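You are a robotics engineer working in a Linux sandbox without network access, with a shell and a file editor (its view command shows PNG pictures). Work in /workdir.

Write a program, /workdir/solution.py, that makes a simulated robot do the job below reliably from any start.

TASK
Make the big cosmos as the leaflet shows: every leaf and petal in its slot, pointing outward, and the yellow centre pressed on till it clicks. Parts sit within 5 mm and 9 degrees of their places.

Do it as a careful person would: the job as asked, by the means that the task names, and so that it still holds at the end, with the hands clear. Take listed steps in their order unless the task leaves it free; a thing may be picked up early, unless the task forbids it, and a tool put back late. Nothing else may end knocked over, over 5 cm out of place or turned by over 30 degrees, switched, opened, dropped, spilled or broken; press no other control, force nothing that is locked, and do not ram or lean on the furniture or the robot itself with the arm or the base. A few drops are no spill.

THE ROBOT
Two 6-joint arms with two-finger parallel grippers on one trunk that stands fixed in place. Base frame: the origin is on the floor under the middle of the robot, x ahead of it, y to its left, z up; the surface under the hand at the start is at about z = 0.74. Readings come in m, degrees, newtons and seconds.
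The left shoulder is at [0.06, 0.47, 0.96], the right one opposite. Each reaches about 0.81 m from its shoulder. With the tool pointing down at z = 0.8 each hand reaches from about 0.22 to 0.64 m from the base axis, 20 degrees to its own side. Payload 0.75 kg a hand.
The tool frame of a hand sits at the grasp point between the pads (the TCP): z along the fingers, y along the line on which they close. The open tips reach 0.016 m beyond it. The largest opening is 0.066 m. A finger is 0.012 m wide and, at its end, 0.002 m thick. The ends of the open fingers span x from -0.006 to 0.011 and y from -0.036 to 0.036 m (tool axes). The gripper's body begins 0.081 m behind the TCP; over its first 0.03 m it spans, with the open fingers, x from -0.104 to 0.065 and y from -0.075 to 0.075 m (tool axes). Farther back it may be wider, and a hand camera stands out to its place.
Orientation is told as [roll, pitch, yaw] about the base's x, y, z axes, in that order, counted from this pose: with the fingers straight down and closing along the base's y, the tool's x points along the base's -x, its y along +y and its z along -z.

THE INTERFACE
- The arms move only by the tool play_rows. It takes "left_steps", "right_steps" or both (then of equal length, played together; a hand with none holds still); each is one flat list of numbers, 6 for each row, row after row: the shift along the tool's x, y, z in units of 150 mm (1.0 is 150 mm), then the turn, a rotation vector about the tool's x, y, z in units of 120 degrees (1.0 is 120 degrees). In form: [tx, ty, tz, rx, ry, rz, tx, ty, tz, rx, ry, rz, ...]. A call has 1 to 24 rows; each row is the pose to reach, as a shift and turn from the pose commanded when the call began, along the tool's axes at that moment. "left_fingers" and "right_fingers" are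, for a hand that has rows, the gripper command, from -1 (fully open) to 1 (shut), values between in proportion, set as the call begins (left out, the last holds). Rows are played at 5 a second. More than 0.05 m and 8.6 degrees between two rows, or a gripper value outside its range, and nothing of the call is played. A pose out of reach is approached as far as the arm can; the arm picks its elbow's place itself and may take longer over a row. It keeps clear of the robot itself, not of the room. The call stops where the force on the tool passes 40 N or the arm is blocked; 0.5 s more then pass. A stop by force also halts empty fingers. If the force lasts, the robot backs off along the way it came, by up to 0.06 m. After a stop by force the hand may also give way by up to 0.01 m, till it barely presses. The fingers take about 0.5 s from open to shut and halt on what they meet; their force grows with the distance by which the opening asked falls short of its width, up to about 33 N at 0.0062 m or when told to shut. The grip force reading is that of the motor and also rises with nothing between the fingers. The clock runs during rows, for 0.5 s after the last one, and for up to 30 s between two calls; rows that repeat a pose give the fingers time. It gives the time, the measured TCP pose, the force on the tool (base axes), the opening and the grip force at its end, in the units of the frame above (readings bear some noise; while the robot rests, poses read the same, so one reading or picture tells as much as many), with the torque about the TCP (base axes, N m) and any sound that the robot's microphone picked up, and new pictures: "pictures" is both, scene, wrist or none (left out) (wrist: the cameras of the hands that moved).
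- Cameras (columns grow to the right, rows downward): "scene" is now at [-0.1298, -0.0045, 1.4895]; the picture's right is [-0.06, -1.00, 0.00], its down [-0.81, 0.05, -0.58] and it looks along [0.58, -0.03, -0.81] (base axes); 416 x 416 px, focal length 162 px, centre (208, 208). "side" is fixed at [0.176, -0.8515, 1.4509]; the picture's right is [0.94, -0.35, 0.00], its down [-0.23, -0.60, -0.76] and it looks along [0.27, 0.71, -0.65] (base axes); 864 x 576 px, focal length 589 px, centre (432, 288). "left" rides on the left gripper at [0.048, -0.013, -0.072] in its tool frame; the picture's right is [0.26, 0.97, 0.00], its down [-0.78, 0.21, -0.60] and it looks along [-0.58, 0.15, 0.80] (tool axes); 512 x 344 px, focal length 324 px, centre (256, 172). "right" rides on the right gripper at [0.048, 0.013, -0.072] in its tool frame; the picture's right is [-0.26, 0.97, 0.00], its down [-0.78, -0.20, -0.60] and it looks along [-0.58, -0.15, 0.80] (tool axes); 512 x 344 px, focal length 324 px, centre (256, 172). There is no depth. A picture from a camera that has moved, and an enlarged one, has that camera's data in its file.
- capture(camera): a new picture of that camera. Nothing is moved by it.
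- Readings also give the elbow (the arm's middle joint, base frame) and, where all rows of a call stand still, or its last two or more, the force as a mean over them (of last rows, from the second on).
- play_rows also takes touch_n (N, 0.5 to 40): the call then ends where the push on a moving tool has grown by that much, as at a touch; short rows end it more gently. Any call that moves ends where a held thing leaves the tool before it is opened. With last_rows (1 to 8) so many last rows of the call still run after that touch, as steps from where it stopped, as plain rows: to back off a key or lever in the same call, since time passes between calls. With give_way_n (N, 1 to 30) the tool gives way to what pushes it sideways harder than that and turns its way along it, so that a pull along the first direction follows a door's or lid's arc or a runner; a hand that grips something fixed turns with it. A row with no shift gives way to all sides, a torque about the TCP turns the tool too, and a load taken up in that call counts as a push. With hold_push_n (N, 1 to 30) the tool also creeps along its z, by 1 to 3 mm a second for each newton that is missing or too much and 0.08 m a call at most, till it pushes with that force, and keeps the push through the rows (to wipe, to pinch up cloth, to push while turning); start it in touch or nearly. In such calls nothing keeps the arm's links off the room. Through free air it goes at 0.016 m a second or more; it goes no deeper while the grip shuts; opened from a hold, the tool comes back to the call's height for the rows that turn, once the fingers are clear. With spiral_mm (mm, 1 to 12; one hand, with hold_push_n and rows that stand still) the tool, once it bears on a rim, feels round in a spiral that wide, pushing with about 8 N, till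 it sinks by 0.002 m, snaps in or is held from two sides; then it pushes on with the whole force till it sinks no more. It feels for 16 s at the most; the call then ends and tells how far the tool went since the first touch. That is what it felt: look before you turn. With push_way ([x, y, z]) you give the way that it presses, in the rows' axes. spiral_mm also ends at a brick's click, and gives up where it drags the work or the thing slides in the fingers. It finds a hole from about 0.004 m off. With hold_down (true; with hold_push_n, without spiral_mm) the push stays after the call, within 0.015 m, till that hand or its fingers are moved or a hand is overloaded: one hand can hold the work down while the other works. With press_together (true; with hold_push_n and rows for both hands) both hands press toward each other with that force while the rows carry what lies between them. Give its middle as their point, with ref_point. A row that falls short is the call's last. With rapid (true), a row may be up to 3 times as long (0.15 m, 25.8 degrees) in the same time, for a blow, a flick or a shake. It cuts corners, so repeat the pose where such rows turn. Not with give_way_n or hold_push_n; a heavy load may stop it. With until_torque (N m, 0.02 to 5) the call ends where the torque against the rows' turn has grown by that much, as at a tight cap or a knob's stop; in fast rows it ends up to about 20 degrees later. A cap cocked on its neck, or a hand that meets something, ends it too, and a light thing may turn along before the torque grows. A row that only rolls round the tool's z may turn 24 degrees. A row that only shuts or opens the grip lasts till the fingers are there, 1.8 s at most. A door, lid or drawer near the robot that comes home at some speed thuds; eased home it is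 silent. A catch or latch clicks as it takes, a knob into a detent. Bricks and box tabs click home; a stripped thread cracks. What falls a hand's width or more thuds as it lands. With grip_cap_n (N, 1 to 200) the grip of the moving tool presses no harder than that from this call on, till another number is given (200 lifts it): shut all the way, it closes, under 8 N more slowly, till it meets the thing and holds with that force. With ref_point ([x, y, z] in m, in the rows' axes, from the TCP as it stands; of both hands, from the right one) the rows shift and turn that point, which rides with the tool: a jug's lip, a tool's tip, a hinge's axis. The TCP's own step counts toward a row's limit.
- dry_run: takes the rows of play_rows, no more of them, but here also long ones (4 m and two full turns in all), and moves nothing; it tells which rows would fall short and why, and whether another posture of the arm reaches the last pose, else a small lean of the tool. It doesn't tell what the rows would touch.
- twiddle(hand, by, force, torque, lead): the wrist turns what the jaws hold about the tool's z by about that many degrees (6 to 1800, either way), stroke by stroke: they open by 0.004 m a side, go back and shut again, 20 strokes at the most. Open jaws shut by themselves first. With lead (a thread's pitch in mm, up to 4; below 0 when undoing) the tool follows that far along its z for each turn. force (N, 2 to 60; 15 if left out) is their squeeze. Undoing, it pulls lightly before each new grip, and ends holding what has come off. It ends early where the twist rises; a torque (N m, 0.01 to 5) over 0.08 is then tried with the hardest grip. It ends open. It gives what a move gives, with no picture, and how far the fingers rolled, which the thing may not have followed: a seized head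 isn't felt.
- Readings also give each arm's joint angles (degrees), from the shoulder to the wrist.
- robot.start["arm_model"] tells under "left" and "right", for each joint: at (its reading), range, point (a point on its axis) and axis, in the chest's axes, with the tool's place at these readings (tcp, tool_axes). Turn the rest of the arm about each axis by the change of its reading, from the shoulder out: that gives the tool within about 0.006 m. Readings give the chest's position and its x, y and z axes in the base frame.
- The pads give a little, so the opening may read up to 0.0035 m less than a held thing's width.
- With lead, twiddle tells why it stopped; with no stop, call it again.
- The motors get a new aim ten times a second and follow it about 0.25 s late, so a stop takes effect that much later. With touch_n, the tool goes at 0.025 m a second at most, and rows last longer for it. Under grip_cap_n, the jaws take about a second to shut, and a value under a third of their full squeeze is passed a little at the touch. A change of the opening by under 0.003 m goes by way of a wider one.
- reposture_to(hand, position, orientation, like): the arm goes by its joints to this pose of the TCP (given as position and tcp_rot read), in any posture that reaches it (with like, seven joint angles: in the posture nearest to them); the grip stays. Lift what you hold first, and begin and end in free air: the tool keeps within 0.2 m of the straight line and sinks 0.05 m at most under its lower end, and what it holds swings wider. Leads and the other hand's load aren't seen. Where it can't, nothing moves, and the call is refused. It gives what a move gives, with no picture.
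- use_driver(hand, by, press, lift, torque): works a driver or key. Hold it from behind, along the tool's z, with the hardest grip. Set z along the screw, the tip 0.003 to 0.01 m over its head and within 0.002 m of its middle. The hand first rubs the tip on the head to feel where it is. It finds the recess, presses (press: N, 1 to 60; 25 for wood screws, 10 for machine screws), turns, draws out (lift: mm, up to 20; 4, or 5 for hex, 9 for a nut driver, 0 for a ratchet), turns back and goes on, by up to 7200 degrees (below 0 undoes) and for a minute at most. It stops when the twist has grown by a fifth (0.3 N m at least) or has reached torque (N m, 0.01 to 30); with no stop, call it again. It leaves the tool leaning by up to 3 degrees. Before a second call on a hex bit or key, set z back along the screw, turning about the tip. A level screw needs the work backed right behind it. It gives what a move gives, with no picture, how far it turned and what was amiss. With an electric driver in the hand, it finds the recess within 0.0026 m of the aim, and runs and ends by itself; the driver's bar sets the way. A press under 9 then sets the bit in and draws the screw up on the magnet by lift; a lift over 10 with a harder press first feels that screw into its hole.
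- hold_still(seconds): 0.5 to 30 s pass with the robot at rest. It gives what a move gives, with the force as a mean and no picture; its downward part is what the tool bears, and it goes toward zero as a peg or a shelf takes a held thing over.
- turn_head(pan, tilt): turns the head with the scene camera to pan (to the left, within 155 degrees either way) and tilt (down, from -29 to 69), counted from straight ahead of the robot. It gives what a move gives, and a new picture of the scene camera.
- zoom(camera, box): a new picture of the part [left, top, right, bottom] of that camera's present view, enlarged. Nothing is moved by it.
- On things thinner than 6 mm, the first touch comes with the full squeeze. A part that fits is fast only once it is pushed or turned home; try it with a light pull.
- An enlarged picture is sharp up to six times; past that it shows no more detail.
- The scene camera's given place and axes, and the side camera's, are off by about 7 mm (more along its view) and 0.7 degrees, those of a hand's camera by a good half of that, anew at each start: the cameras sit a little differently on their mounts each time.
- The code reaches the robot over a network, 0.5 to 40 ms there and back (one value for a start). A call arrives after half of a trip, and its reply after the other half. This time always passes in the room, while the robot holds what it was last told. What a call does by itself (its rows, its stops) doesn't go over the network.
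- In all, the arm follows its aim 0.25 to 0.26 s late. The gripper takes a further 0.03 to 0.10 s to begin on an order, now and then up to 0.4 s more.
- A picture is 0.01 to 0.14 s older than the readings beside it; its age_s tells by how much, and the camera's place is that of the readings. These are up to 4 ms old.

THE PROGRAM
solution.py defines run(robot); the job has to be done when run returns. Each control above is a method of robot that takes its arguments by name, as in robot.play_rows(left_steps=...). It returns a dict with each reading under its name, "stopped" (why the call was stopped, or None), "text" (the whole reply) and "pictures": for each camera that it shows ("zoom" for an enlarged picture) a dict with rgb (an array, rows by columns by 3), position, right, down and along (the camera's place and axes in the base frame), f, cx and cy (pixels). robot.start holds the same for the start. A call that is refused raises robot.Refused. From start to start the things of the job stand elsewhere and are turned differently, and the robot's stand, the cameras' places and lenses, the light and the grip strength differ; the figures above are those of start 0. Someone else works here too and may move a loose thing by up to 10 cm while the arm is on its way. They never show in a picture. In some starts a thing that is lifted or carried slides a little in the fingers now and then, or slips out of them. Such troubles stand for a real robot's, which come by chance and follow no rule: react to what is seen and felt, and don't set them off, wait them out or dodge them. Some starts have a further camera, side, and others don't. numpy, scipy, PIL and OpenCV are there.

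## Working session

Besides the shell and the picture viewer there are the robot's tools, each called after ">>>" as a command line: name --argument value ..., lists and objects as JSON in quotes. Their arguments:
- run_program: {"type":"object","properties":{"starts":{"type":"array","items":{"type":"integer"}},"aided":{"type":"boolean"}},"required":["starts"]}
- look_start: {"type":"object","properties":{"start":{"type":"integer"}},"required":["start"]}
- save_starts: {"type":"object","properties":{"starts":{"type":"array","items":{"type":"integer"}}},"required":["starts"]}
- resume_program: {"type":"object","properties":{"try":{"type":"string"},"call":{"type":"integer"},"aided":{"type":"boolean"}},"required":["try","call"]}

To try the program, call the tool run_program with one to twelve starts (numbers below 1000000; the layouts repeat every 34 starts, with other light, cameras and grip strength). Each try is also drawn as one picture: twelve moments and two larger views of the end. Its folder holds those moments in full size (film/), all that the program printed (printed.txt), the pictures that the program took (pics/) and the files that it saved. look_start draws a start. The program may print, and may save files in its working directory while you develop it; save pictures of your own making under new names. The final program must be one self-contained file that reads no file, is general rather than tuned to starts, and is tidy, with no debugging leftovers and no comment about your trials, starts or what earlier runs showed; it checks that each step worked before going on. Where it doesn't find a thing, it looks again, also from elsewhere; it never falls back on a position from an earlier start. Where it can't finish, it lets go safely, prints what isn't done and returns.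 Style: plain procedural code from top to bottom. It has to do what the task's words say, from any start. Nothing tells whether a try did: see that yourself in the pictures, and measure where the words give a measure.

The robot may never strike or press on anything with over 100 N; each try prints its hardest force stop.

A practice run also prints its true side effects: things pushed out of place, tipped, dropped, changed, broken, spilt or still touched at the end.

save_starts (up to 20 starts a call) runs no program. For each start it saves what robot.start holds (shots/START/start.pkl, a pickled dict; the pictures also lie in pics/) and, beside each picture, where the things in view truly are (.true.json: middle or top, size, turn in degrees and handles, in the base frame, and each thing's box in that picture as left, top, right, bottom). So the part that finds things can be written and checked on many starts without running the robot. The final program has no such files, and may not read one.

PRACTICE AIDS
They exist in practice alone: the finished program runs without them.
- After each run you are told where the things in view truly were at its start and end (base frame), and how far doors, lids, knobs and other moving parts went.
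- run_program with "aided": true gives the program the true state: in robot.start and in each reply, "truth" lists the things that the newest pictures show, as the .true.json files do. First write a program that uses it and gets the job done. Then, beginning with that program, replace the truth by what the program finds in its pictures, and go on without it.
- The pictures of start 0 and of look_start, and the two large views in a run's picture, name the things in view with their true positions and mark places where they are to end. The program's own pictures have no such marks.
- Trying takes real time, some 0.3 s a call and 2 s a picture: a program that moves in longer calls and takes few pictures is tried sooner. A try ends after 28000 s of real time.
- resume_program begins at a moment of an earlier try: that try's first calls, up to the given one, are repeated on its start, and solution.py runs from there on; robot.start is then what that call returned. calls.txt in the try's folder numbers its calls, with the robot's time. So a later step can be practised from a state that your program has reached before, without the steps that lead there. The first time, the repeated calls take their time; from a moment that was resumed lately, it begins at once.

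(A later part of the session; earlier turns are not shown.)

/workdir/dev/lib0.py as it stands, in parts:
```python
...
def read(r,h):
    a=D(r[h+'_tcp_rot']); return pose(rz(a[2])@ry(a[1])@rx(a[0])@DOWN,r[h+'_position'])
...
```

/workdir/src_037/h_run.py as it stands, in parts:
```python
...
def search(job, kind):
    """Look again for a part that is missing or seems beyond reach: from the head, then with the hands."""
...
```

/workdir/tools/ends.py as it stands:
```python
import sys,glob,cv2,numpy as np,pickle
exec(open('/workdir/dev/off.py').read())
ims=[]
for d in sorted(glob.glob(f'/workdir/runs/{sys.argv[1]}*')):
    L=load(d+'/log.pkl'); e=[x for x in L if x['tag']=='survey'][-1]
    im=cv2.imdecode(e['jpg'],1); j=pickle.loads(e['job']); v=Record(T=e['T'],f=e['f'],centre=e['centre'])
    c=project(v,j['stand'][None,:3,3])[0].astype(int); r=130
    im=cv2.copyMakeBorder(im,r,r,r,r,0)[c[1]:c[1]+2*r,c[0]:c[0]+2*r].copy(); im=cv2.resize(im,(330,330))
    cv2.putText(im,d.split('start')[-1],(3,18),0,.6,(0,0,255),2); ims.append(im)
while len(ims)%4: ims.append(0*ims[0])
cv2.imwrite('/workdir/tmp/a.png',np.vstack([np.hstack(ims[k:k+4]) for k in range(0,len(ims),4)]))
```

>>> run_program --starts '[103,106,108,79,81,83,118,85,120,87,92,93]'

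```text
start 103: the program ran to its end; ended at 1315 s after 853 calls; force stops 0; side effects: none; picture: runs/038_start103/film.png
truly, at the start (base frame, m): flower stand middle [0.445, 0.056, 0.816], turned 81.0 degrees; large petal middle [0.34, 0.436, 0.767], turned -1.0 degrees; large petal middle [0.338, 0.366, 0.767], turned -1.0 degrees; large petal middle [0.337, 0.296, 0.767], turned -1.0 degrees; large petal middle [0.335, 0.226, 0.767], turned -1.0 degrees; large petal middle [0.565, 0.51, 0.742], turned 93.0 degrees; large petal middle [0.525, 0.399, 0.742], turned -149.0 degrees; large petal middle [0.478, 0.294, 0.767], turned -1.0 degrees; large petal middle [0.483, 0.2, 0.752], turned -175.0 degrees; small petal middle [0.311, 0.135, 0.742], turned -13.0 degrees; small petal middle [0.34, -0.115, 0.752], turned 155.0 degrees; small petal middle [0.316, 0.046, 0.742], turned -56.0 degrees; small petal middle [0.608, -0.173, 0.742], turned 88.0 degrees; small petal middle [0.34, -0.373, 0.742], turned 51.0 degrees; crepe leaf middle [0.58, 0.01, 0.742], turned -94.0 degrees; crepe leaf middle [0.507, -0.411, 0.742], turned -123.0 degrees
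truly, at the end (base frame, m): flower stand middle [0.422, 0.055, 0.816], turned 163.0 degrees; large petal middle [0.506, 0.029, 0.872], turned -17.0 degrees; large petal middle [0.381, 0.134, 0.872], turned 118.0 degrees; large petal middle [0.462, -0.023, 0.872], turned -62.0 degrees; large petal middle [0.338, 0.082, 0.872], turned 163.0 degrees; large petal middle [0.5, 0.097, 0.872], turned 27.0 degrees; large petal middle [0.344, 0.014, 0.872], turned -152.0 degrees; large petal middle [0.395, -0.029, 0.872], turned -107.0 degrees; large petal middle [0.448, 0.14, 0.872], turned 73.0 degrees; small petal middle [0.407, 0.007, 0.877], turned -107.0 degrees; small petal middle [0.463, 0.085, 0.877], turned 37.0 degrees; small petal middle [0.463, 0.026, 0.877], turned -35.0 degrees; small petal middle [0.407, 0.104, 0.878], turned 109.0 degrees; small petal middle [0.371, 0.055, 0.877], turned -179.0 degrees; crepe leaf middle [0.339, 0.119, 0.781], turned 143.0 degrees; crepe leaf middle [0.526, 0.06, 0.781], turned 3.0 degrees
the fingers missed the small part
the left arm was stopped: stopped in row 9 (left hand): the held thing left the tool; the commanded pose is now the measured one

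start 106: the program ran to its end; ended at 1721 s after 1106 calls; force stops 0; side effects: none; picture: runs/038_start106/film.png
truly, at the start (base frame, m): flower stand middle [0.495, -0.007, 0.816], turned -48.0 degrees; large petal middle [0.325, 0.465, 0.742], turned -32.0 degrees; large petal middle [0.345, 0.312, 0.767], turned 0.0 degrees; large petal middle [0.345, 0.242, 0.767], turned 0.0 degrees; large petal middle [0.345, 0.172, 0.767], turned 0.0 degrees; large petal middle [0.517, 0.392, 0.767], turned 8.0 degrees; large petal middle [0.527, 0.323, 0.767], turned 8.0 degrees; large petal middle [0.537, 0.254, 0.767], turned 8.0 degrees; large petal middle [0.547, 0.184, 0.767], turned 8.0 degrees; small petal middle [0.351, -0.076, 0.742], turned -32.0 degrees; small petal middle [0.385, -0.436, 0.742], turned -81.0 degrees; small petal middle [0.303, 0.065, 0.742], turned 90.0 degrees; small petal middle [0.281, -0.238, 0.743], turned 72.0 degrees; small petal middle [0.301, -0.448, 0.742], turned -73.0 degrees; crepe leaf middle [0.48, -0.326, 0.744], turned -111.0 degrees; crepe leaf middle [0.514, -0.171, 0.742], turned 58.0 degrees
truly, at the end (base frame, m): flower stand middle [0.414, -0.056, 0.816], turned 38.0 degrees; large petal middle [0.36, 0.014, 0.872], turned 128.0 degrees; large petal middle [0.425, 0.032, 0.872], turned 83.0 degrees; large petal middle [0.344, -0.11, 0.872], turned -142.0 degrees; large petal middle [0.484, -0.002, 0.872], turned 38.0 degrees; large petal middle [0.502, -0.067, 0.872], turned -7.0 degrees; large petal middle [0.468, -0.126, 0.872], turned -52.0 degrees; large petal middle [0.403, -0.144, 0.872], turned -97.0 degrees; large petal middle [0.326, -0.045, 0.872], turned 173.0 degrees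; small petal middle [0.416, -0.107, 0.877], turned -88.0 degrees; small petal middle [0.463, -0.07, 0.877], turned -16.0 degrees; small petal middle [0.383, -0.016, 0.877], turned 128.0 degrees; small petal middle [0.443, -0.014, 0.877], turned 56.0 degrees; small petal middle [0.366, -0.073, 0.877], turned -160.0 degrees; crepe leaf middle [0.358, -0.144, 0.781], turned -122.0 degrees; crepe leaf middle [0.513, -0.024, 0.781], turned 18.0 degrees
the right arm was stopped: stopped in row 14 (right hand): the held thing left the tool; the commanded pose is now the measured one
something is in the left hand's way
the left arm was stopped: stopped in row 9 (left hand): the held thing left the tool; the commanded pose is now the measured one
the left arm was stopped: stopped in row 10 (left hand): the held thing left the tool; the commanded pose is now the measured one
the centre part was lost from sight

start 108: the program ran to its end; ended at 1548 s after 1070 calls; force stops 0; side effects: none; picture: runs/038_start108/film.png
truly, at the start (base frame, m): flower stand middle [0.501, 0.092, 0.816], turned 144.0 degrees; large petal middle [0.335, 0.459, 0.752], turned -153.0 degrees; large petal middle [0.315, 0.141, 0.742], turned 154.0 degrees; large petal middle [0.344, 0.359, 0.767], turned 4.0 degrees; large petal middle [0.348, 0.289, 0.767], turned 4.0 degrees; large petal middle [0.551, 0.528, 0.752], turned -140.0 degrees; large petal middle [0.549, 0.399, 0.767], turned 8.0 degrees; large petal middle [0.559, 0.33, 0.767], turned 8.0 degrees; large petal middle [0.569, 0.26, 0.767], turned 8.0 degrees; small petal middle [0.326, -0.061, 0.772], turned 9.0 degrees; small petal middle [0.303, 0.04, 0.742], turned 168.0 degrees; small petal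 middle [0.347, -0.144, 0.752], turned 172.0 degrees; small petal middle [0.409, -0.353, 0.742], turned 99.0 degrees; small petal middle [0.559, -0.193, 0.742], turned -129.0 degrees; crepe leaf middle [0.677, -0.123, 0.742], turned -83.0 degrees; crepe leaf middle [0.312, -0.402, 0.742], turned -132.0 degrees
truly, at the end (base frame, m): flower stand middle [0.423, 0.032, 0.816], turned 145.0 degrees; large petal middle [0.372, -0.04, 0.872], turned -125.0 degrees; large petal middle [0.438, -0.055, 0.872], turned -80.0 degrees; large petal middle [0.408, 0.12, 0.872], turned 100.0 degrees; large petal middle [0.336, 0.017, 0.872], turned -170.0 degrees; large petal middle [0.474, 0.105, 0.872], turned 55.0 degrees; large petal middle [0.35, 0.083, 0.872], turned 145.0 degrees; large petal middle [0.51, 0.048, 0.872], turned 10.0 degrees; large petal middle [0.495, -0.019, 0.872], turned -35.0 degrees; small petal middle [0.393, -0.009, 0.877], turned -125.0 degrees; small petal middle [0.374, 0.047, 0.877], turned 163.0 degrees; small petal middle [0.471, 0.049, 0.877], turned 19.0 degrees; small petal middle [0.422, 0.083, 0.877], turned 91.0 degrees; small petal middle [0.453, -0.008, 0.877], turned -53.0 degrees; crepe leaf middle [0.523, 0.005, 0.781], turned -15.0 degrees; crepe leaf middle [0.364, 0.118, 0.781], turned 125.0 degrees

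start 79: the program ran to its end; ended at 1847 s after 1137 calls; force stops 0; side effects: none; picture: runs/038_start79/film.png
truly, at the start (base frame, m): flower stand middle [0.558, -0.142, 0.816], turned -99.0 degrees; large petal middle [0.389, 0.212, 0.767], turned 3.0 degrees; large petal middle [0.392, 0.142, 0.767], turned 3.0 degrees; large petal middle [0.396, 0.072, 0.767], turned 3.0 degrees; large petal middle [0.35, -0.217, 0.742], turned 166.0 degrees; large petal middle [0.636, 0.138, 0.742], turned -87.0 degrees; large petal middle [0.595, 0.263, 0.742], turned 100.0 degrees; large petal middle [0.527, 0.128, 0.767], turned 1.0 degrees; large petal middle [0.528, 0.058, 0.767], turned 1.0 degrees; small petal middle [0.317, -0.32, 0.742], turned -109.0 degrees; small petal middle [0.37, -0.088, 0.742], turned 119.0 degrees; small petal middle [0.463, -0.285, 0.742], turned 65.0 degrees; small petal middle [0.697, -0.283, 0.742], turned 41.0 degrees; small petal middle [0.489, -0.629, 0.742], turned 168.0 degrees; crepe leaf middle [0.543, -0.45, 0.77], turned 15.0 degrees; crepe leaf middle [0.589, -0.27, 0.742], turned -5.0 degrees
truly, at the end (base frame, m): flower stand middle [0.469, -0.144, 0.816], turned 110.0 degrees; large petal middle [0.506, -0.064, 0.872], turned 65.0 degrees; large petal middle [0.438, -0.062, 0.872], turned 110.0 degrees; large petal middle [0.432, -0.225, 0.872], turned -115.0 degrees; large petal middle [0.386, -0.175, 0.872], turned -160.0 degrees; large petal middle [0.501, -0.227, 0.872], turned -70.0 degrees; large petal middle [0.55, -0.181, 0.872], turned -25.0 degrees; large petal middle [0.552, -0.114, 0.872], turned 20.0 degrees; large petal middle [0.389, -0.108, 0.872], turned 155.0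 degrees; small petal middle [0.438, -0.105, 0.877], turned 128.0 degrees; small petal middle [0.421, -0.162, 0.877], turned -160.0 degrees; small petal middle [0.498, -0.103, 0.878], turned 56.0 degrees; small petal middle [0.471, -0.195, 0.877], turned -88.0 degrees; small petal middle [0.518, -0.157, 0.878], turned -16.0 degrees; crepe leaf middle [0.468, -0.04, 0.781], turned 90.0 degrees; large flower centre middle [0.469, -0.144, 0.893], turned 55.0 degrees

start 81: the program ran to its end; ended at 1313 s after 889 calls; force stops 0; side effects: none; picture: runs/038_start81/film.png
truly, at the start (base frame, m): flower stand middle [0.525, -0.088, 0.816], turned 169.0 degrees; large petal middle [0.369, -0.064, 0.742], turned -87.0 degrees; large petal middle [0.339, 0.232, 0.752], turned 86.0 degrees; large petal middle [0.345, 0.377, 0.745], turned 23.0 degrees; large petal middle [0.41, 0.134, 0.767], turned 1.0 degrees; large petal middle [0.544, 0.364, 0.767], turned 1.0 degrees; large petal middle [0.545, 0.294, 0.767], turned 1.0 degrees; large petal middle [0.546, 0.224, 0.767], turned 1.0 degrees; large petal middle [0.531, 0.093, 0.742], turned -148.0 degrees; small petal middle [0.319, -0.336, 0.742], turned -114.0 degrees; small petal middle [0.392, -0.25, 0.772], turned 0.0 degrees; small petal middle [0.583, -0.221, 0.742], turned -165.0 degrees; small petal middle [0.401, -0.373, 0.752], turned -126.0 degrees; small petal middle [0.345, -0.493, 0.742], turned -88.0 degrees; crepe leaf middle [0.517, -0.481, 0.742], turned 9.0 degrees; crepe leaf middle [0.718, -0.269, 0.742], turned 137.0 degrees
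truly, at the end (base frame, m): flower stand middle [0.406, -0.076, 0.816], turned -122.0 degrees; large petal middle [0.359, -0.151, 0.872], turned -122.0 degrees; large petal middle [0.385, 0.01, 0.872], turned 103.0 degrees; large petal middle [0.426, -0.162, 0.872], turned -77.0 degrees; large petal middle [0.492, -0.057, 0.872], turned 13.0 degrees; large petal middle [0.481, -0.123, 0.872], turned -32.0 degrees; large petal middle [0.33, -0.03, 0.872], turned 148.0 degrees; large petal middle [0.319, -0.096, 0.872], turned -167.0 degrees; large petal middle [0.453, -0.001, 0.872], turned 58.0 degrees; small petal middle [0.445, -0.044, 0.877], turned 40.0 degrees; small petal middle [0.394, -0.125, 0.877], turned -104.0 degrees; small petal middle [0.355, -0.079, 0.877], turned -176.0 degrees; small petal middle [0.449, -0.103, 0.877], turned -32.0 degrees; small petal middle [0.387, -0.029, 0.877], turned 112.0 degrees; crepe leaf middle [0.323, -0.14, 0.781], turned -142.0 degrees; crepe leaf middle [0.427, 0.026, 0.781], turned 78.0 degrees
something is in the left hand's way
the fingers missed the small part

start 83: the program ran to its end; ended at 1656 s after 1069 calls; force stops 0; side effects: none; picture: runs/038_start83/film.png
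truly, at the start (base frame, m): flower stand middle [0.613, -0.051, 0.816], turned -111.0 degrees; large petal middle [0.457, 0.357, 0.767], turned 1.0 degrees; large petal middle [0.458, 0.287, 0.767], turned 1.0 degrees; large petal middle [0.459, 0.217, 0.767], turned 1.0 degrees; large petal middle [0.46, 0.147, 0.767], turned 1.0 degrees; large petal middle [0.67, 0.383, 0.742], turned -55.0 degrees; large petal middle [0.732, 0.257, 0.742], turned -86.0 degrees; large petal middle [0.444, 0.001, 0.742], turned -119.0 degrees; large petal middle [0.598, 0.142, 0.767], turned 0.0 degrees; small petal middle [0.461, -0.412, 0.744], turned 86.0 degrees; small petal middle [0.671, -0.53, 0.742], turned -70.0 degrees; small petal middle [0.457, -0.096, 0.742], turned 106.0 degrees; small petal middle [0.414, -0.329, 0.752], turned 14.0 degrees; small petal middle [0.519, -0.541, 0.742], turned -64.0 degrees; crepe leaf middle [0.647, -0.202, 0.742], turned 82.0 degrees; crepe leaf middle [0.596, -0.383, 0.744], turned 98.0 degrees
truly, at the end (base frame, m): flower stand middle [0.552, -0.183, 0.816], turned 112.0 degrees; large petal middle [0.518, -0.265, 0.872], turned -113.0 degrees; large petal middle [0.586, -0.265, 0.872], turned -68.0 degrees; large petal middle [0.634, -0.149, 0.872], turned 22.0 degrees; large petal middle [0.471, -0.217, 0.872], turned -158.0 degrees; large petal middle [0.519, -0.101, 0.872], turned 112.0 degrees; large petal middle [0.634, -0.217, 0.872], turned -23.0 degrees; large petal middle [0.586, -0.101, 0.872], turned 67.0 degrees; large petal middle [0.471, -0.149, 0.872], turned 157.0 degrees; small petal middle [0.579, -0.14, 0.877], turned 58.0 degrees; small petal middle [0.602, -0.195, 0.877], turned -14.0 degrees;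 small petal middle [0.506, -0.203, 0.877], turned -158.0 degrees; small petal middle [0.556, -0.234, 0.877], turned -86.0 degrees; small petal middle [0.52, -0.144, 0.877], turned 130.0 degrees; crepe leaf middle [0.548, -0.079, 0.781], turned 92.0 degrees; crepe leaf middle [0.622, -0.26, 0.781], turned -48.0 degrees
something is in the right hand's way
something is in the right hand's way

start 118: the program ran to its end; ended at 1338 s after 953 calls; force stops 0; side effects: none; picture: runs/038_start118/film.png
truly, at the start (base frame, m): flower stand middle [0.612, -0.052, 0.816], turned 170.0 degrees; large petal middle [0.45, 0.401, 0.767], turned 0.0 degrees; large petal middle [0.45, 0.331, 0.767], turned 0.0 degrees; large petal middle [0.45, 0.261, 0.767], turned 0.0 degrees; large petal middle [0.45, 0.191, 0.767], turned 0.0 degrees; large petal middle [0.584, 0.39, 0.767], turned 0.0 degrees; large petal middle [0.584, 0.32, 0.767], turned 0.0 degrees; large petal middle [0.584, 0.25, 0.767], turned 0.0 degrees; large petal middle [0.641, 0.135, 0.742], turned 134.0 degrees; small petal middle [0.447, 0.011, 0.742], turned 64.0 degrees; small petal middle [0.402, -0.481, 0.742], turned -91.0 degrees; small petal middle [0.455, 0.09, 0.743], turned -109.0 degrees; small petal middle [0.704, -0.33, 0.742], turned 159.0 degrees; small petal middle [0.442, -0.342, 0.772], turned -1.0 degrees; crepe leaf middle [0.537, -0.217, 0.752], turned -60.0 degrees; crepe leaf middle [0.471, -0.491, 0.742], turned -117.0 degrees
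truly, at the end (base frame, m): flower stand middle [0.468, -0.028, 0.816], turned -9.0 degrees; large petal middle [0.453, -0.115, 0.872], turned -99.0 degrees; large petal middle [0.396, -0.079, 0.872], turned -144.0 degrees; large petal middle [0.416, 0.044, 0.872], turned 126.0 degrees; large petal middle [0.555, -0.042, 0.872], turned -9.0 degrees; large petal middle [0.482, 0.059, 0.872], turned 81.0 degrees; large petal middle [0.519, -0.1, 0.872], turned -54.0 degrees; large petal middle [0.539, 0.024, 0.872], turned 36.0 degrees; large petal middle [0.38, -0.013, 0.872], turned 171.0 degrees; small petal middle [0.431, -0.063, 0.877], turned -135.0 degrees; small petal middle [0.491, -0.073, 0.877], turned -63.0 degrees; small petal middle [0.423, -0.005, 0.877], turned 153.0 degrees; small petal middle [0.476, 0.022, 0.877], turned 81.0 degrees; small petal middle [0.518, -0.02, 0.877], turned 9.0 degrees; crepe leaf middle [0.558, -0.079, 0.781], turned -29.0 degrees; crepe leaf middle [0.365, -0.047, 0.781], turned -169.0 degrees
the fingers missed the large part

start 85: the program ran to its end; ended at 1324 s after 851 calls; force stops 0; side effects: none; picture: runs/038_start85/film.png
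truly, at the start (base frame, m): flower stand middle [0.508, 0.097, 0.816], turned -3.0 degrees; large petal middle [0.318, 0.549, 0.742], turned 56.0 degrees; large petal middle [0.32, 0.384, 0.752], turned -49.0 degrees; large petal middle [0.327, 0.158, 0.742], turned -38.0 degrees; large petal middle [0.359, 0.268, 0.749], turned -176.0 degrees; large petal middle [0.486, 0.558, 0.742], turned -4.0 degrees; large petal middle [0.486, 0.398, 0.767], turned 1.0 degrees; large petal middle [0.593, 0.267, 0.742], turned -85.0 degrees; large petal middle [0.491, 0.252, 0.744], turned 70.0 degrees; small petal middle [0.391, -0.024, 0.742], turned 80.0 degrees; small petal middle [0.358, 0.068, 0.742], turned -178.0 degrees; small petal middle [0.684, -0.178, 0.742], turned -6.0 degrees; small petal middle [0.308, -0.074, 0.752], turned -44.0 degrees; small petal middle [0.416, -0.335, 0.742], turned 94.0 degrees; crepe leaf middle [0.483, -0.168, 0.752], turned 179.0 degrees; crepe leaf middle [0.587, -0.099, 0.742], turned -153.0 degrees
truly, at the end (base frame, m): flower stand middle [0.351, 0.083, 0.816], turned 171.0 degrees; large petal middle [0.298, 0.154, 0.872], turned 126.0 degrees; large petal middle [0.438, 0.07, 0.872], turned -9.0 degrees; large petal middle [0.337, -0.004, 0.872], turned -99.0 degrees; large petal middle [0.364, 0.171, 0.872], turned 81.0 degrees; large petal middle [0.403, 0.012, 0.872], turned -54.0 degrees; large petal middle [0.422, 0.136, 0.872], turned 36.0 degrees; large petal middle [0.28, 0.031, 0.872], turned -144.0 degrees; large petal middle [0.263, 0.096, 0.872], turned 171.0 degrees; small petal middle [0.301, 0.075, 0.877], turned -171.0 degrees; small petal middle [0.327, 0.128, 0.877], turned 117.0 degrees; small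 petal middle [0.387, 0.119, 0.877], turned 45.0 degrees; small petal middle [0.344, 0.033, 0.877], turned -99.0 degrees; small petal middle [0.396, 0.061, 0.877], turned -27.0 degrees; crepe leaf middle [0.453, 0.103, 0.781], turned 11.0 degrees; crepe leaf middle [0.26, 0.133, 0.781], turned 151.0 degrees

start 120: the program ran to its end; ended at 1453 s after 958 calls; force stops 0; side effects: none; picture: runs/038_start120/film.png
truly, at the start (base frame, m): flower stand middle [0.572, 0.191, 0.816], turned -4.0 degrees; large petal middle [0.363, 0.516, 0.752], turned 47.0 degrees; large petal middle [0.386, 0.203, 0.742], turned 166.0 degrees; large petal middle [0.408, 0.097, 0.742], turned -165.0 degrees; large petal middle [0.346, 0.32, 0.75], turned -57.0 degrees; large petal middle [0.615, 0.593, 0.742], turned -132.0 degrees; large petal middle [0.512, 0.488, 0.767], turned -6.0 degrees; large petal middle [0.505, 0.419, 0.767], turned -6.0 degrees; large petal middle [0.498, 0.349, 0.767], turned -6.0 degrees; small petal middle [0.38, -0.003, 0.772], turned 5.0 degrees; small petal middle [0.462, -0.013, 0.742], turned 105.0 degrees; small petal middle [0.388, -0.103, 0.772], turned 5.0 degrees; small petal middle [0.516, -0.33, 0.742], turned -107.0 degrees; small petal middle [0.439, -0.35, 0.742], turned -70.0 degrees; crepe leaf middle [0.589, -0.16, 0.742], turned -154.0 degrees; crepe leaf middle [0.546, 0.035, 0.742], turned -133.0 degrees
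truly, at the end (base frame, m): flower stand middle [0.595, 0.361, 0.816], turned -38.0 degrees; large petal middle [0.585, 0.448, 0.872], turned 97.0 degrees; large petal middle [0.605, 0.273, 0.872], turned -83.0 degrees; large petal middle [0.683, 0.371, 0.872], turned 7.0 degrees; large petal middle [0.507, 0.35, 0.872], turned -173.0 degrees; large petal middle [0.54, 0.291, 0.872], turned -128.0 degrees; large petal middle [0.525, 0.415, 0.872], turned 142.0 degrees; large petal middle [0.664, 0.306, 0.872], turned -38.0 degrees; large petal middle [0.65, 0.43, 0.872], turned 52.0 degrees; small petal middle [0.567, 0.403, 0.877], turned 124.0 degrees; small petal middle [0.642, 0.343, 0.877], turned -20.0 degrees; small petal middle [0.626, 0.4, 0.877], turned 52.0 degrees; small petal middle [0.546, 0.347, 0.877], turned -164.0 degrees; small petal middle [0.593, 0.31, 0.877], turned -92.0 degrees; crepe leaf middle [0.65, 0.272, 0.781], turned -58.0 degrees; crepe leaf middle [0.496, 0.393, 0.781], turned 162.0 degrees
the small part was lost from sight
the right arm was stopped: stopped in row 24 (right hand): the held thing left the tool; the commanded pose is now the measured one

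start 87: the program ran to its end; ended at 1251 s after 794 calls; force stops 0; side effects: none; picture: runs/038_start87/film.png
truly, at the start (base frame, m): flower stand middle [0.5, 0.045, 0.816], turned -84.0 degrees; large petal middle [0.356, 0.451, 0.767], turned -4.0 degrees; large petal middle [0.351, 0.381, 0.767], turned -4.0 degrees; large petal middle [0.346, 0.311, 0.767], turned -4.0 degrees; large petal middle [0.342, 0.241, 0.767], turned -4.0 degrees; large petal middle [0.467, 0.468, 0.752], turned -74.0 degrees; large petal middle [0.566, 0.205, 0.742], turned -78.0 degrees; large petal middle [0.587, 0.372, 0.742], turned 8.0 degrees; large petal middle [0.328, 0.134, 0.742], turned -145.0 degrees; small petal middle [0.307, 0.006, 0.742], turned 153.0 degrees; small petal middle [0.432, -0.106, 0.742], turned 67.0 degrees; small petal middle [0.345, -0.25, 0.752], turned -122.0 degrees; small petal middle [0.319, -0.405, 0.742], turned 142.0 degrees; small petal middle [0.336, -0.311, 0.772], turned 5.0 degrees; crepe leaf middle [0.558, -0.236, 0.742], turned -72.0 degrees; crepe leaf middle [0.443, -0.386, 0.752], turned 94.0 degrees
truly, at the end (base frame, m): flower stand middle [0.416, 0.051, 0.816], turned -74.0 degrees; large petal middle [0.339, 0.095, 0.872], turned 151.0 degrees; large petal middle [0.391, 0.136, 0.872], turned 106.0 degrees; large petal middle [0.501, 0.076, 0.872], turned 16.0 degrees; large petal middle [0.458, 0.129, 0.872], turned 61.0 degrees; large petal middle [0.372, -0.026, 0.872], turned -119.0 degrees; large petal middle [0.331, 0.027, 0.872], turned -164.0 degrees; large petal middle [0.493, 0.008, 0.872], turned -29.0 degrees; large petal middle [0.44, -0.034, 0.872], turned -74.0 degrees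; small petal middle [0.444, 0.009, 0.877], turned -56.0 degrees; small petal middle [0.418, 0.102, 0.877], turned 88.0 degrees; small petal middle [0.464, 0.065, 0.877], turned 16.0 degrees; small petal middle [0.384, 0.012, 0.877], turned -128.0 degrees; small petal middle [0.368, 0.069, 0.877], turned 160.0 degrees; crepe leaf middle [0.408, -0.053, 0.781], turned -94.0 degrees; crepe leaf middle [0.355, 0.136, 0.781], turned 126.0 degrees
the right arm was stopped: stopped in row 24 (right hand): the held thing left the tool; the commanded pose is now the measured one

start 92: the program ran to its end; ended at 1509 s after 1042 calls; force stops 0; side effects: none; picture: runs/038_start92/film.png
truly, at the start (base frame, m): flower stand middle [0.567, 0.023, 0.816], turned -83.0 degrees; large petal middle [0.419, 0.449, 0.743], turned -1.0 degrees; large petal middle [0.454, 0.32, 0.767], turned 0.0 degrees; large petal middle [0.408, 0.079, 0.742], turned 151.0 degrees; large petal middle [0.428, 0.217, 0.752], turned 141.0 degrees; large petal middle [0.598, 0.371, 0.767], turned -3.0 degrees; large petal middle [0.595, 0.301, 0.767], turned -3.0 degrees; large petal middle [0.591, 0.231, 0.767], turned -3.0 degrees; large petal middle [0.588, 0.161, 0.767], turned -3.0 degrees; small petal middle [0.442, -0.15, 0.772], turned 0.0 degrees; small petal middle [0.404, -0.013, 0.742], turned 75.0 degrees; small petal middle [0.435, -0.473, 0.742], turned 51.0 degrees; small petal middle [0.375, -0.311, 0.745], turned 34.0 degrees; small petal middle [0.542, -0.442, 0.742], turned 90.0 degrees; crepe leaf middle [0.649, -0.309, 0.752], turned 124.0 degrees; crepe leaf middle [0.673, -0.159, 0.742], turned -75.0 degrees
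truly, at the end (base frame, m): flower stand middle [0.477, 0.004, 0.816], turned 50.0 degrees; large petal middle [0.409, 0.061, 0.872], turned 140.0 degrees; large petal middle [0.485, -0.084, 0.872], turned -85.0 degrees; large petal middle [0.544, -0.052, 0.872], turned -40.0 degrees; large petal middle [0.565, 0.012, 0.872], turned 5.0 degrees; large petal middle [0.389, -0.003, 0.872], turned -175.0 degrees; large petal middle [0.42, -0.063, 0.872], turned -130.0 degrees; large petal middle [0.47, 0.093, 0.872], turned 95.0 degrees; large petal middle [0.534, 0.072, 0.872], turned 50.0 degrees; small petal middle [0.527, 0.001, 0.877], turned -4.0 degrees; small petal middle [0.434, -0.022, 0.877], turned -148.0 degrees; small petal middle [0.496, 0.051, 0.877], turned 68.0 degrees; small petal middle [0.489, -0.045, 0.877], turned -76.0 degrees; small petal middle [0.437, 0.036, 0.878], turned 140.0 degrees; crepe leaf middle [0.567, 0.056, 0.781], turned 30.0 degrees; crepe leaf middle [0.441, -0.093, 0.781], turned -110.0 degrees

start 93: the program ran to its end; ended at 1583 s after 1041 calls; force stops 1, the hardest at 47 N; side effects: none; picture: runs/038_start93/film.png
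truly, at the start (base frame, m): flower stand middle [0.497, 0.016, 0.816], turned -176.0 degrees; large petal middle [0.337, 0.451, 0.743], turned -21.0 degrees; large petal middle [0.347, 0.045, 0.742], turned -122.0 degrees; large petal middle [0.354, 0.299, 0.752], turned 141.0 degrees; large petal middle [0.306, 0.159, 0.752], turned 6.0 degrees; large petal middle [0.516, 0.444, 0.752], turned -112.0 degrees; large petal middle [0.562, 0.351, 0.767], turned 19.0 degrees; large petal middle [0.585, 0.285, 0.767], turned 19.0 degrees; large petal middle [0.608, 0.219, 0.767], turned 19.0 degrees; small petal middle [0.435, -0.13, 0.742], turned -39.0 degrees; small petal middle [0.342, -0.2, 0.772], turned 0.0 degrees; small petal middle [0.416, -0.431, 0.742], turned 153.0 degrees; small petal middle [0.521, -0.201, 0.742], turned 155.0 degrees; small petal middle [0.27, -0.323, 0.742], turned -118.0 degrees; crepe leaf middle [0.614, -0.362, 0.742], turned -64.0 degrees; crepe leaf middle [0.3, -0.42, 0.742], turned -177.0 degrees
truly, at the end (base frame, m): flower stand middle [0.424, -0.035, 0.816], turned -102.0 degrees; large petal middle [0.407, -0.122, 0.872], turned -102.0 degrees; large petal middle [0.511, -0.053, 0.872], turned -12.0 degrees; large petal middle [0.499, 0.013, 0.872], turned 34.0 degrees; large petal middle [0.442, 0.051, 0.872], turned 79.0 degrees; large petal middle [0.375, 0.038, 0.872], turned 123.0 degrees; large petal middle [0.338, -0.018, 0.872], turned 168.0 degrees; large petal middle [0.473, -0.109, 0.872], turned -57.0 degrees; large petal middle [0.35, -0.083, 0.872], turned -146.0 degrees; small petal middle [0.39, 0.002, 0.877], turned 132.0 degrees; small petal middle [0.378, -0.056, 0.878], turned -155.0 degrees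; small petal middle [0.43, -0.086, 0.877], turned -83.0 degrees; small petal middle [0.474, -0.045, 0.877], turned -12.0 degrees; small petal middle [0.45, 0.009, 0.877], turned 60.0 degrees; crepe leaf middle [0.37, -0.124, 0.781], turned -122.0 degrees; crepe leaf middle [0.409, 0.068, 0.781], turned 98.0 degrees
the left arm was stopped: stopped in row 2 (left hand): the held thing left the tool; the commanded pose is now the measured one
the large part is jammed in its rack
the right arm was stopped: stopped in row 1 (right hand): the force on the tool passed its limit at 47 N (the readings are from after the stop); the commanded pose is now the measured one
```

```bash
cd /workdir; python tools/ends.py 038; grep -B2 -A3 "passed its limit" runs/038_start93/dev.txt | cut -c1-420 | head -7; echo; grep -B1 -A3 "jammed" runs/038_start93/dev.txt | cut -c1-380; echo; grep -h "leaf" runs/038_start79/dev.txt | cut -c1-90; grep -c LOST runs/038_*/dev.txt | tr '\n' ' '; grep -c snap runs/038_*/dev.txt | cut -d: -f2 | tr '\n' ' '
```

```text
[2127s/1316] SURVEY #265 stand [445. -26.] -102 sm1.00 sm0.96 ce0.85  @861
[2135s/1316] TAKE right small [ 300. -273.] up[-76   2  64] grip8 -34[-1.5  0.  20. ] askew10 cost0.37 w0.259 see #266 [0.99] [-1. -7. -3. -3.  3.  0.] fol #267 0.9 [-4.  1. -2.  0.  1.  0.] fol #268 0.9 [-1.  0. -0. -0. -0. -0.] 
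  !! the right arm was stopped: stopped in row 1 (right hand): the force on the tool passed its limit at 47 N (the readings are from after the stop); the commanded pose is now the measured one [0.99] {'stand': 0.76, 'part': 0.9, 'track': 1.71} #269at [-3.4 -1.3 -5.5] 
[2166s/1343] SURVEY #270 stand [445. -26.] -102 sm0.96 sm0.95 ce0.85  @878
[2172s/1343] TAKE right small [ 301. -273.] up[-76   1  64] grip8 -34[-1.5  0.  20. ] askew10 cost1.21 w0.261 see #271 [0.99] [ 0. -4. -0. -2.  2.  0.] fol #272 0.9 [-3.  1. -2.  0.  1.  0.] fol #273 0.9 [-1.  1.  0. -0. -0. -0.] at [0.2 0.9 0.7] shut10.9 held #274 0.93 -35[ 1.1  0.  19.8] d [ 1.3 -0.5 -1.3  0.8]    @891
[2192s/1366] INSERT small 2 w0.503 held #275 0.89  d [ 0.3  0.3  0.4 -0.7]  stand #276 0.66 [-10.5  10.3  -2.7   0.8] tw[ 4.3  0.4 -1.4] held #277 0.88  d [-0.1  0.1  0.2 -0.1]  stand #279 0.58 [-0.9  0.8  0.3 -0.4]  

[1490s/885] TAKE left large [544. 288.] up[-4  0 99] grip4 -14[-2.4  0.  20. ] askew8 cost3.99 w0.482 see #181 [0.82] [30.  7. 12.  2.  1.  0.] fol #182 0.91 [-3.  5. -6. -1.  1. -0.] fol #183 0.95 [ 0.  0.  0. -0. -0. -0.] fol #184 0.98 [ 0. -0. -0. -0.  0. -0.] at [-0.4  0.4  0.5] shut12.1 held #185 0.61 -12[-2.6 -0.4 20.3] d [-1.1  0.8  0.9 -2.3]  
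  !! the large part is jammed in its rack [0.82] {'stand': 0.93, 'part': 0.14, 'track': 2.11} #186
[1546s/931] SURVEY #187 stand [448. 120.] 21 la0.67 sm0.96 sm0.95 sm0.95 sm0.94 sm0.94 ce0.87  @600
[1546s/931] SEARCH large 
[1568s/931] SURVEY #188 stand [448. 120.] 21 la0.66 sm0.99 sm0.97 sm0.96 sm0.94 sm0.89 ce0.87

[127s/12] TAKE right leaf [ 508. -459.] up[-4 -2 99] grip4 -14[-2.4  0.  20. ] askew0 cost
[200s/70] TAKE right leaf [ 425. -350.] up[-55   0  82] grip58 5f[33.  0. 37.] askew0 cost
[228s/92] INSERT leaf 0 w0.483 held #11 0.88  d [0.1 0.1 0.2 0.1]  stand #12 0.99 [ 0.1 -0
[340s/153] TAKE right leaf [ 540. -265.] up[-56  -2  82] grip12 -62[ 1.2  0.  19. ] askew0
[391s/198] TAKE right leaf [ 450. -425.] up[-55   0  82] grip59 12f[33.  0. 37.] askew0 co
[420s/220] INSERT leaf 1 w0.557 held #35 0.85  d [ 0.1  0.1 -0.1  0.1]  stand #36 0.97 [-1
runs/038_start103/dev.txt:0 runs/038_start106/dev.txt:0 runs/038_start108/dev.txt:0 runs/038_start118/dev.txt:0 runs/038_start120/dev.txt:0 runs/038_start79/dev.txt:0 runs/038_start81/dev.txt:0 runs/038_start83/dev.txt:0 runs/038_start85/dev.txt:0 runs/038_start87/dev.txt:0 runs/038_start92/dev.txt:0 runs/038_start93/dev.txt:0 1 1 1 1 1 1 1 1 1 1 1 1 
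```

View /workdir/tmp/a.png

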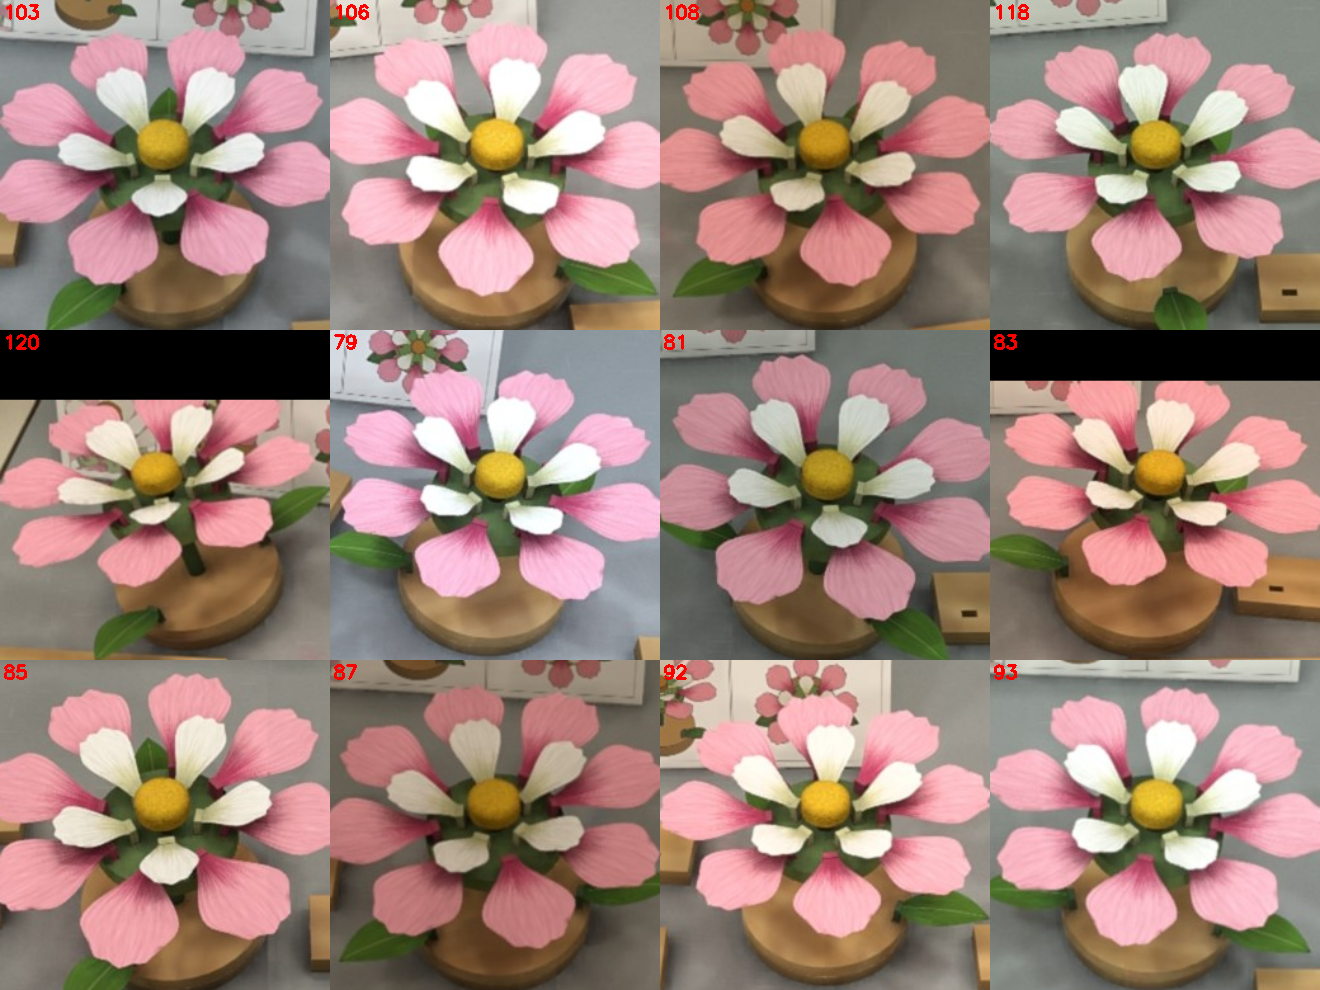

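```bash
cd /workdir; python - <<'EOF'
import glob,re
for d in sorted(glob.glob('runs/02[6-8]*')+glob.glob('runs/03[1568]*')):
    try: t=open(d+'/dev.txt').read()
    except: continue
    S=re.split(r'\n(?=\[\d+s/)',t)
    stand=None
    for k,s in enumerate(S):
        m=re.search(r'SURVEY #\d+ stand (\[.*?\])',s)
        if m: stand=m[1]
        if re.search(r'!! .*(left the tool|has left the hand)',s):
            take=next(x for x in S[k::-1] if ' TAKE ' in x[:30]); m=re.search(r'TAKE (\w+) (\w+) (\[.*?\])',take)
            row=re.search(r'!! .*?row (\d+)',s)
            nxt=next((x for x in S[k+1:k+12] if re.search(r'^\S+ TAKE \w+ '+m[2],x)),'')
            n=re.search(r'TAKE \w+ \w+ (\[.*?\] up\[.*?\])',nxt)
            sv=next((re.search(r'#(\d+)',x)[1] for x in S[k+1:k+3] if 'SURVEY' in x[:30]),None)
            print(d[5:],s.split()[1],m[1],m[2],m[3],'stand',stand,'row',row and row[1],'sv',sv,'SEARCH' if any('SEARCH' in x[:30] for x in S[k+1:k+8]) else '', n and n[1])
EOF
cat dev/drop.py | head -30
```

```text
026_start8 SET left small [389. -15.] stand [543. -82.] row 3 sv 70  None
028_start35 INSERT left large [553. 478.] stand [409.  77.] row 9 sv 94  [281. 241.] up[-5  3 99]
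028_start40 SET left leaf [ 550. -100.] stand [475. 126.] row 2 sv 61  [336. 187.] up[-11  -6  99]
028_start42 SLIDE left large [382.  63.] stand [433. -87.] row 8 sv 72  [348. 416.] up[-44 -14  88]
031_start45 SET left large [579. 215.] stand [ 475. -135.] row 11 sv 200  None
031_start69 SET right leaf [ 375. -325.] stand [431.  66.] row 6 sv 55  [410. -18.] up[ 34  -2 -94]
031_start69 SET right leaf [ 401. -488.] stand [463.  84.] row 6 sv 145  [382.  46.] up[-43  67  59]
031_start69 TAKE right leaf [ 385. -218.] stand [487.  94.] row 2 sv 179  [ 465. -325.] up[50 85 13]
031_start69 SET right leaf [ 300. -125.] stand [414.  -4.] row 6 sv 235  [ 454. -161.] up[-32  70  63]
031_start69 SET right leaf [ 438. -156.] stand [423.  65.] row 21 sv 310  [ 393. -444.] up[-36 -62  69]
031_start84 SET left large [527. 308.] stand [433.  67.] row 8 sv 185  [550. 441.] up[-40  -2  91]
035_start22 SET left large [304. 231.] stand [460.  78.] row 24 sv 125  [430. 333.] up[-8  1 99]
035_start24 INSERT left large [566. 411.] stand [435.  47.] row 18 sv 128  [372. 432.] up[-43 -24  86]
035_start31 INSERT right leaf [ 400. -500.] stand [519.   4.] row 9 sv 15  [ 447. -508.] up[-42 -70  57]
036_start55 SLIDE left small [347. 423.] stand [417. -45.] row 15 sv 240  [ 603. -500.] up[-72  -2  68]
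036_start57 SET right small [ 367. -175.] stand [ 549. -135.] row 14 sv 347  [ 417. -520.] up[-71   0  69]
038_start103 SLIDE left small [356. 229.] stand [326.  64.] row 9 sv 79  None
038_start106 SET right leaf [ 477. -218.] stand [412.  53.] row 14 sv 15 SEARCH [ 419. -499.] up[-41  67  61]
038_start106 INSERT left large [465. 313.] stand [410.  83.] row 9 sv 170  [438. 284.] up[-32   0  94]
038_start106 SLIDE left large [283. 307.] stand [410.  82.] row 10 sv 259  None
038_start120 SET right centre [624. -46.] stand [594. 367.] row 24 sv 280  [351.  67.] up[ 0  0 99]
038_start87 SET right centre [528. -90.] stand [409.  46.] row 24 sv 241  [ 434. -437.] up[ 0  0 99]
038_start93 INSERT left large [435. 443.] stand [449. 120.] row 2 sv 104  [427. 428.] up[-41  -1  90]

DROP_AT = [(0.261, 0.1257, 1.0995), (0.3447, 0.2365, 1.0167)]
DROP = dict(n=0, on=False)
_insert0, _phase0, _run0 = insert, phase_of, run
def insert(job, arm, index, spin):
    if not DROP["on"]: return _insert0(job, arm, index, spin)
    here = reading(arm); T = nudged(here, RANDOM.uniform(0, 0.6) * (job.stand - here)[:3, 3]); T[2, 3] = 0.97; T[0, 3] = max(T[0, 3], 0.4)
    _head(f"DROP {arm.kind}"); DROP["n"] += 1
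    travel(arm, T); grip(arm, OPEN); arm.kind = None
    raise Trouble("dropped on purpose")
def phase_of(job):
    if not DROP["on"]: return _phase0(job)
    return ("leaf", "large", "small")[(DROP["n"] // 3 + DROP["k"]) % 3]
_choose_pick0 = choose_pick
def choose_pick(job, parts, onward):
    if DROP["on"] and DROP["n"] % 3 and "first" in DROP:
        new = [p for p in parts if all(norm(place_of(p) - q) > 0.02 for q in DROP["first"])]
        if new and parts and parts[0].kind == phase_of(job): return _choose_pick0(job, new, onward)
    elif DROP["on"]: DROP["first"] = [place_of(p) for p in job.parts]
    return _choose_pick0(job, parts, onward)
def run(robot):
    global MOST_TROUBLES
    near = [norm(np.array(k) - robot.start["left_position"]) < 0.002 for k in DROP_AT]
    if any(near): DROP.update(on=True, k=near.index(True)); MOST_TROUBLES = 70
    _run0(robot)
```

```bash
cd /workdir; cat src/*.py > solution.py; cmp solution.py final_037.py && echo "clean build, same as run 037"
```

```text
clean build, same as run 037
```

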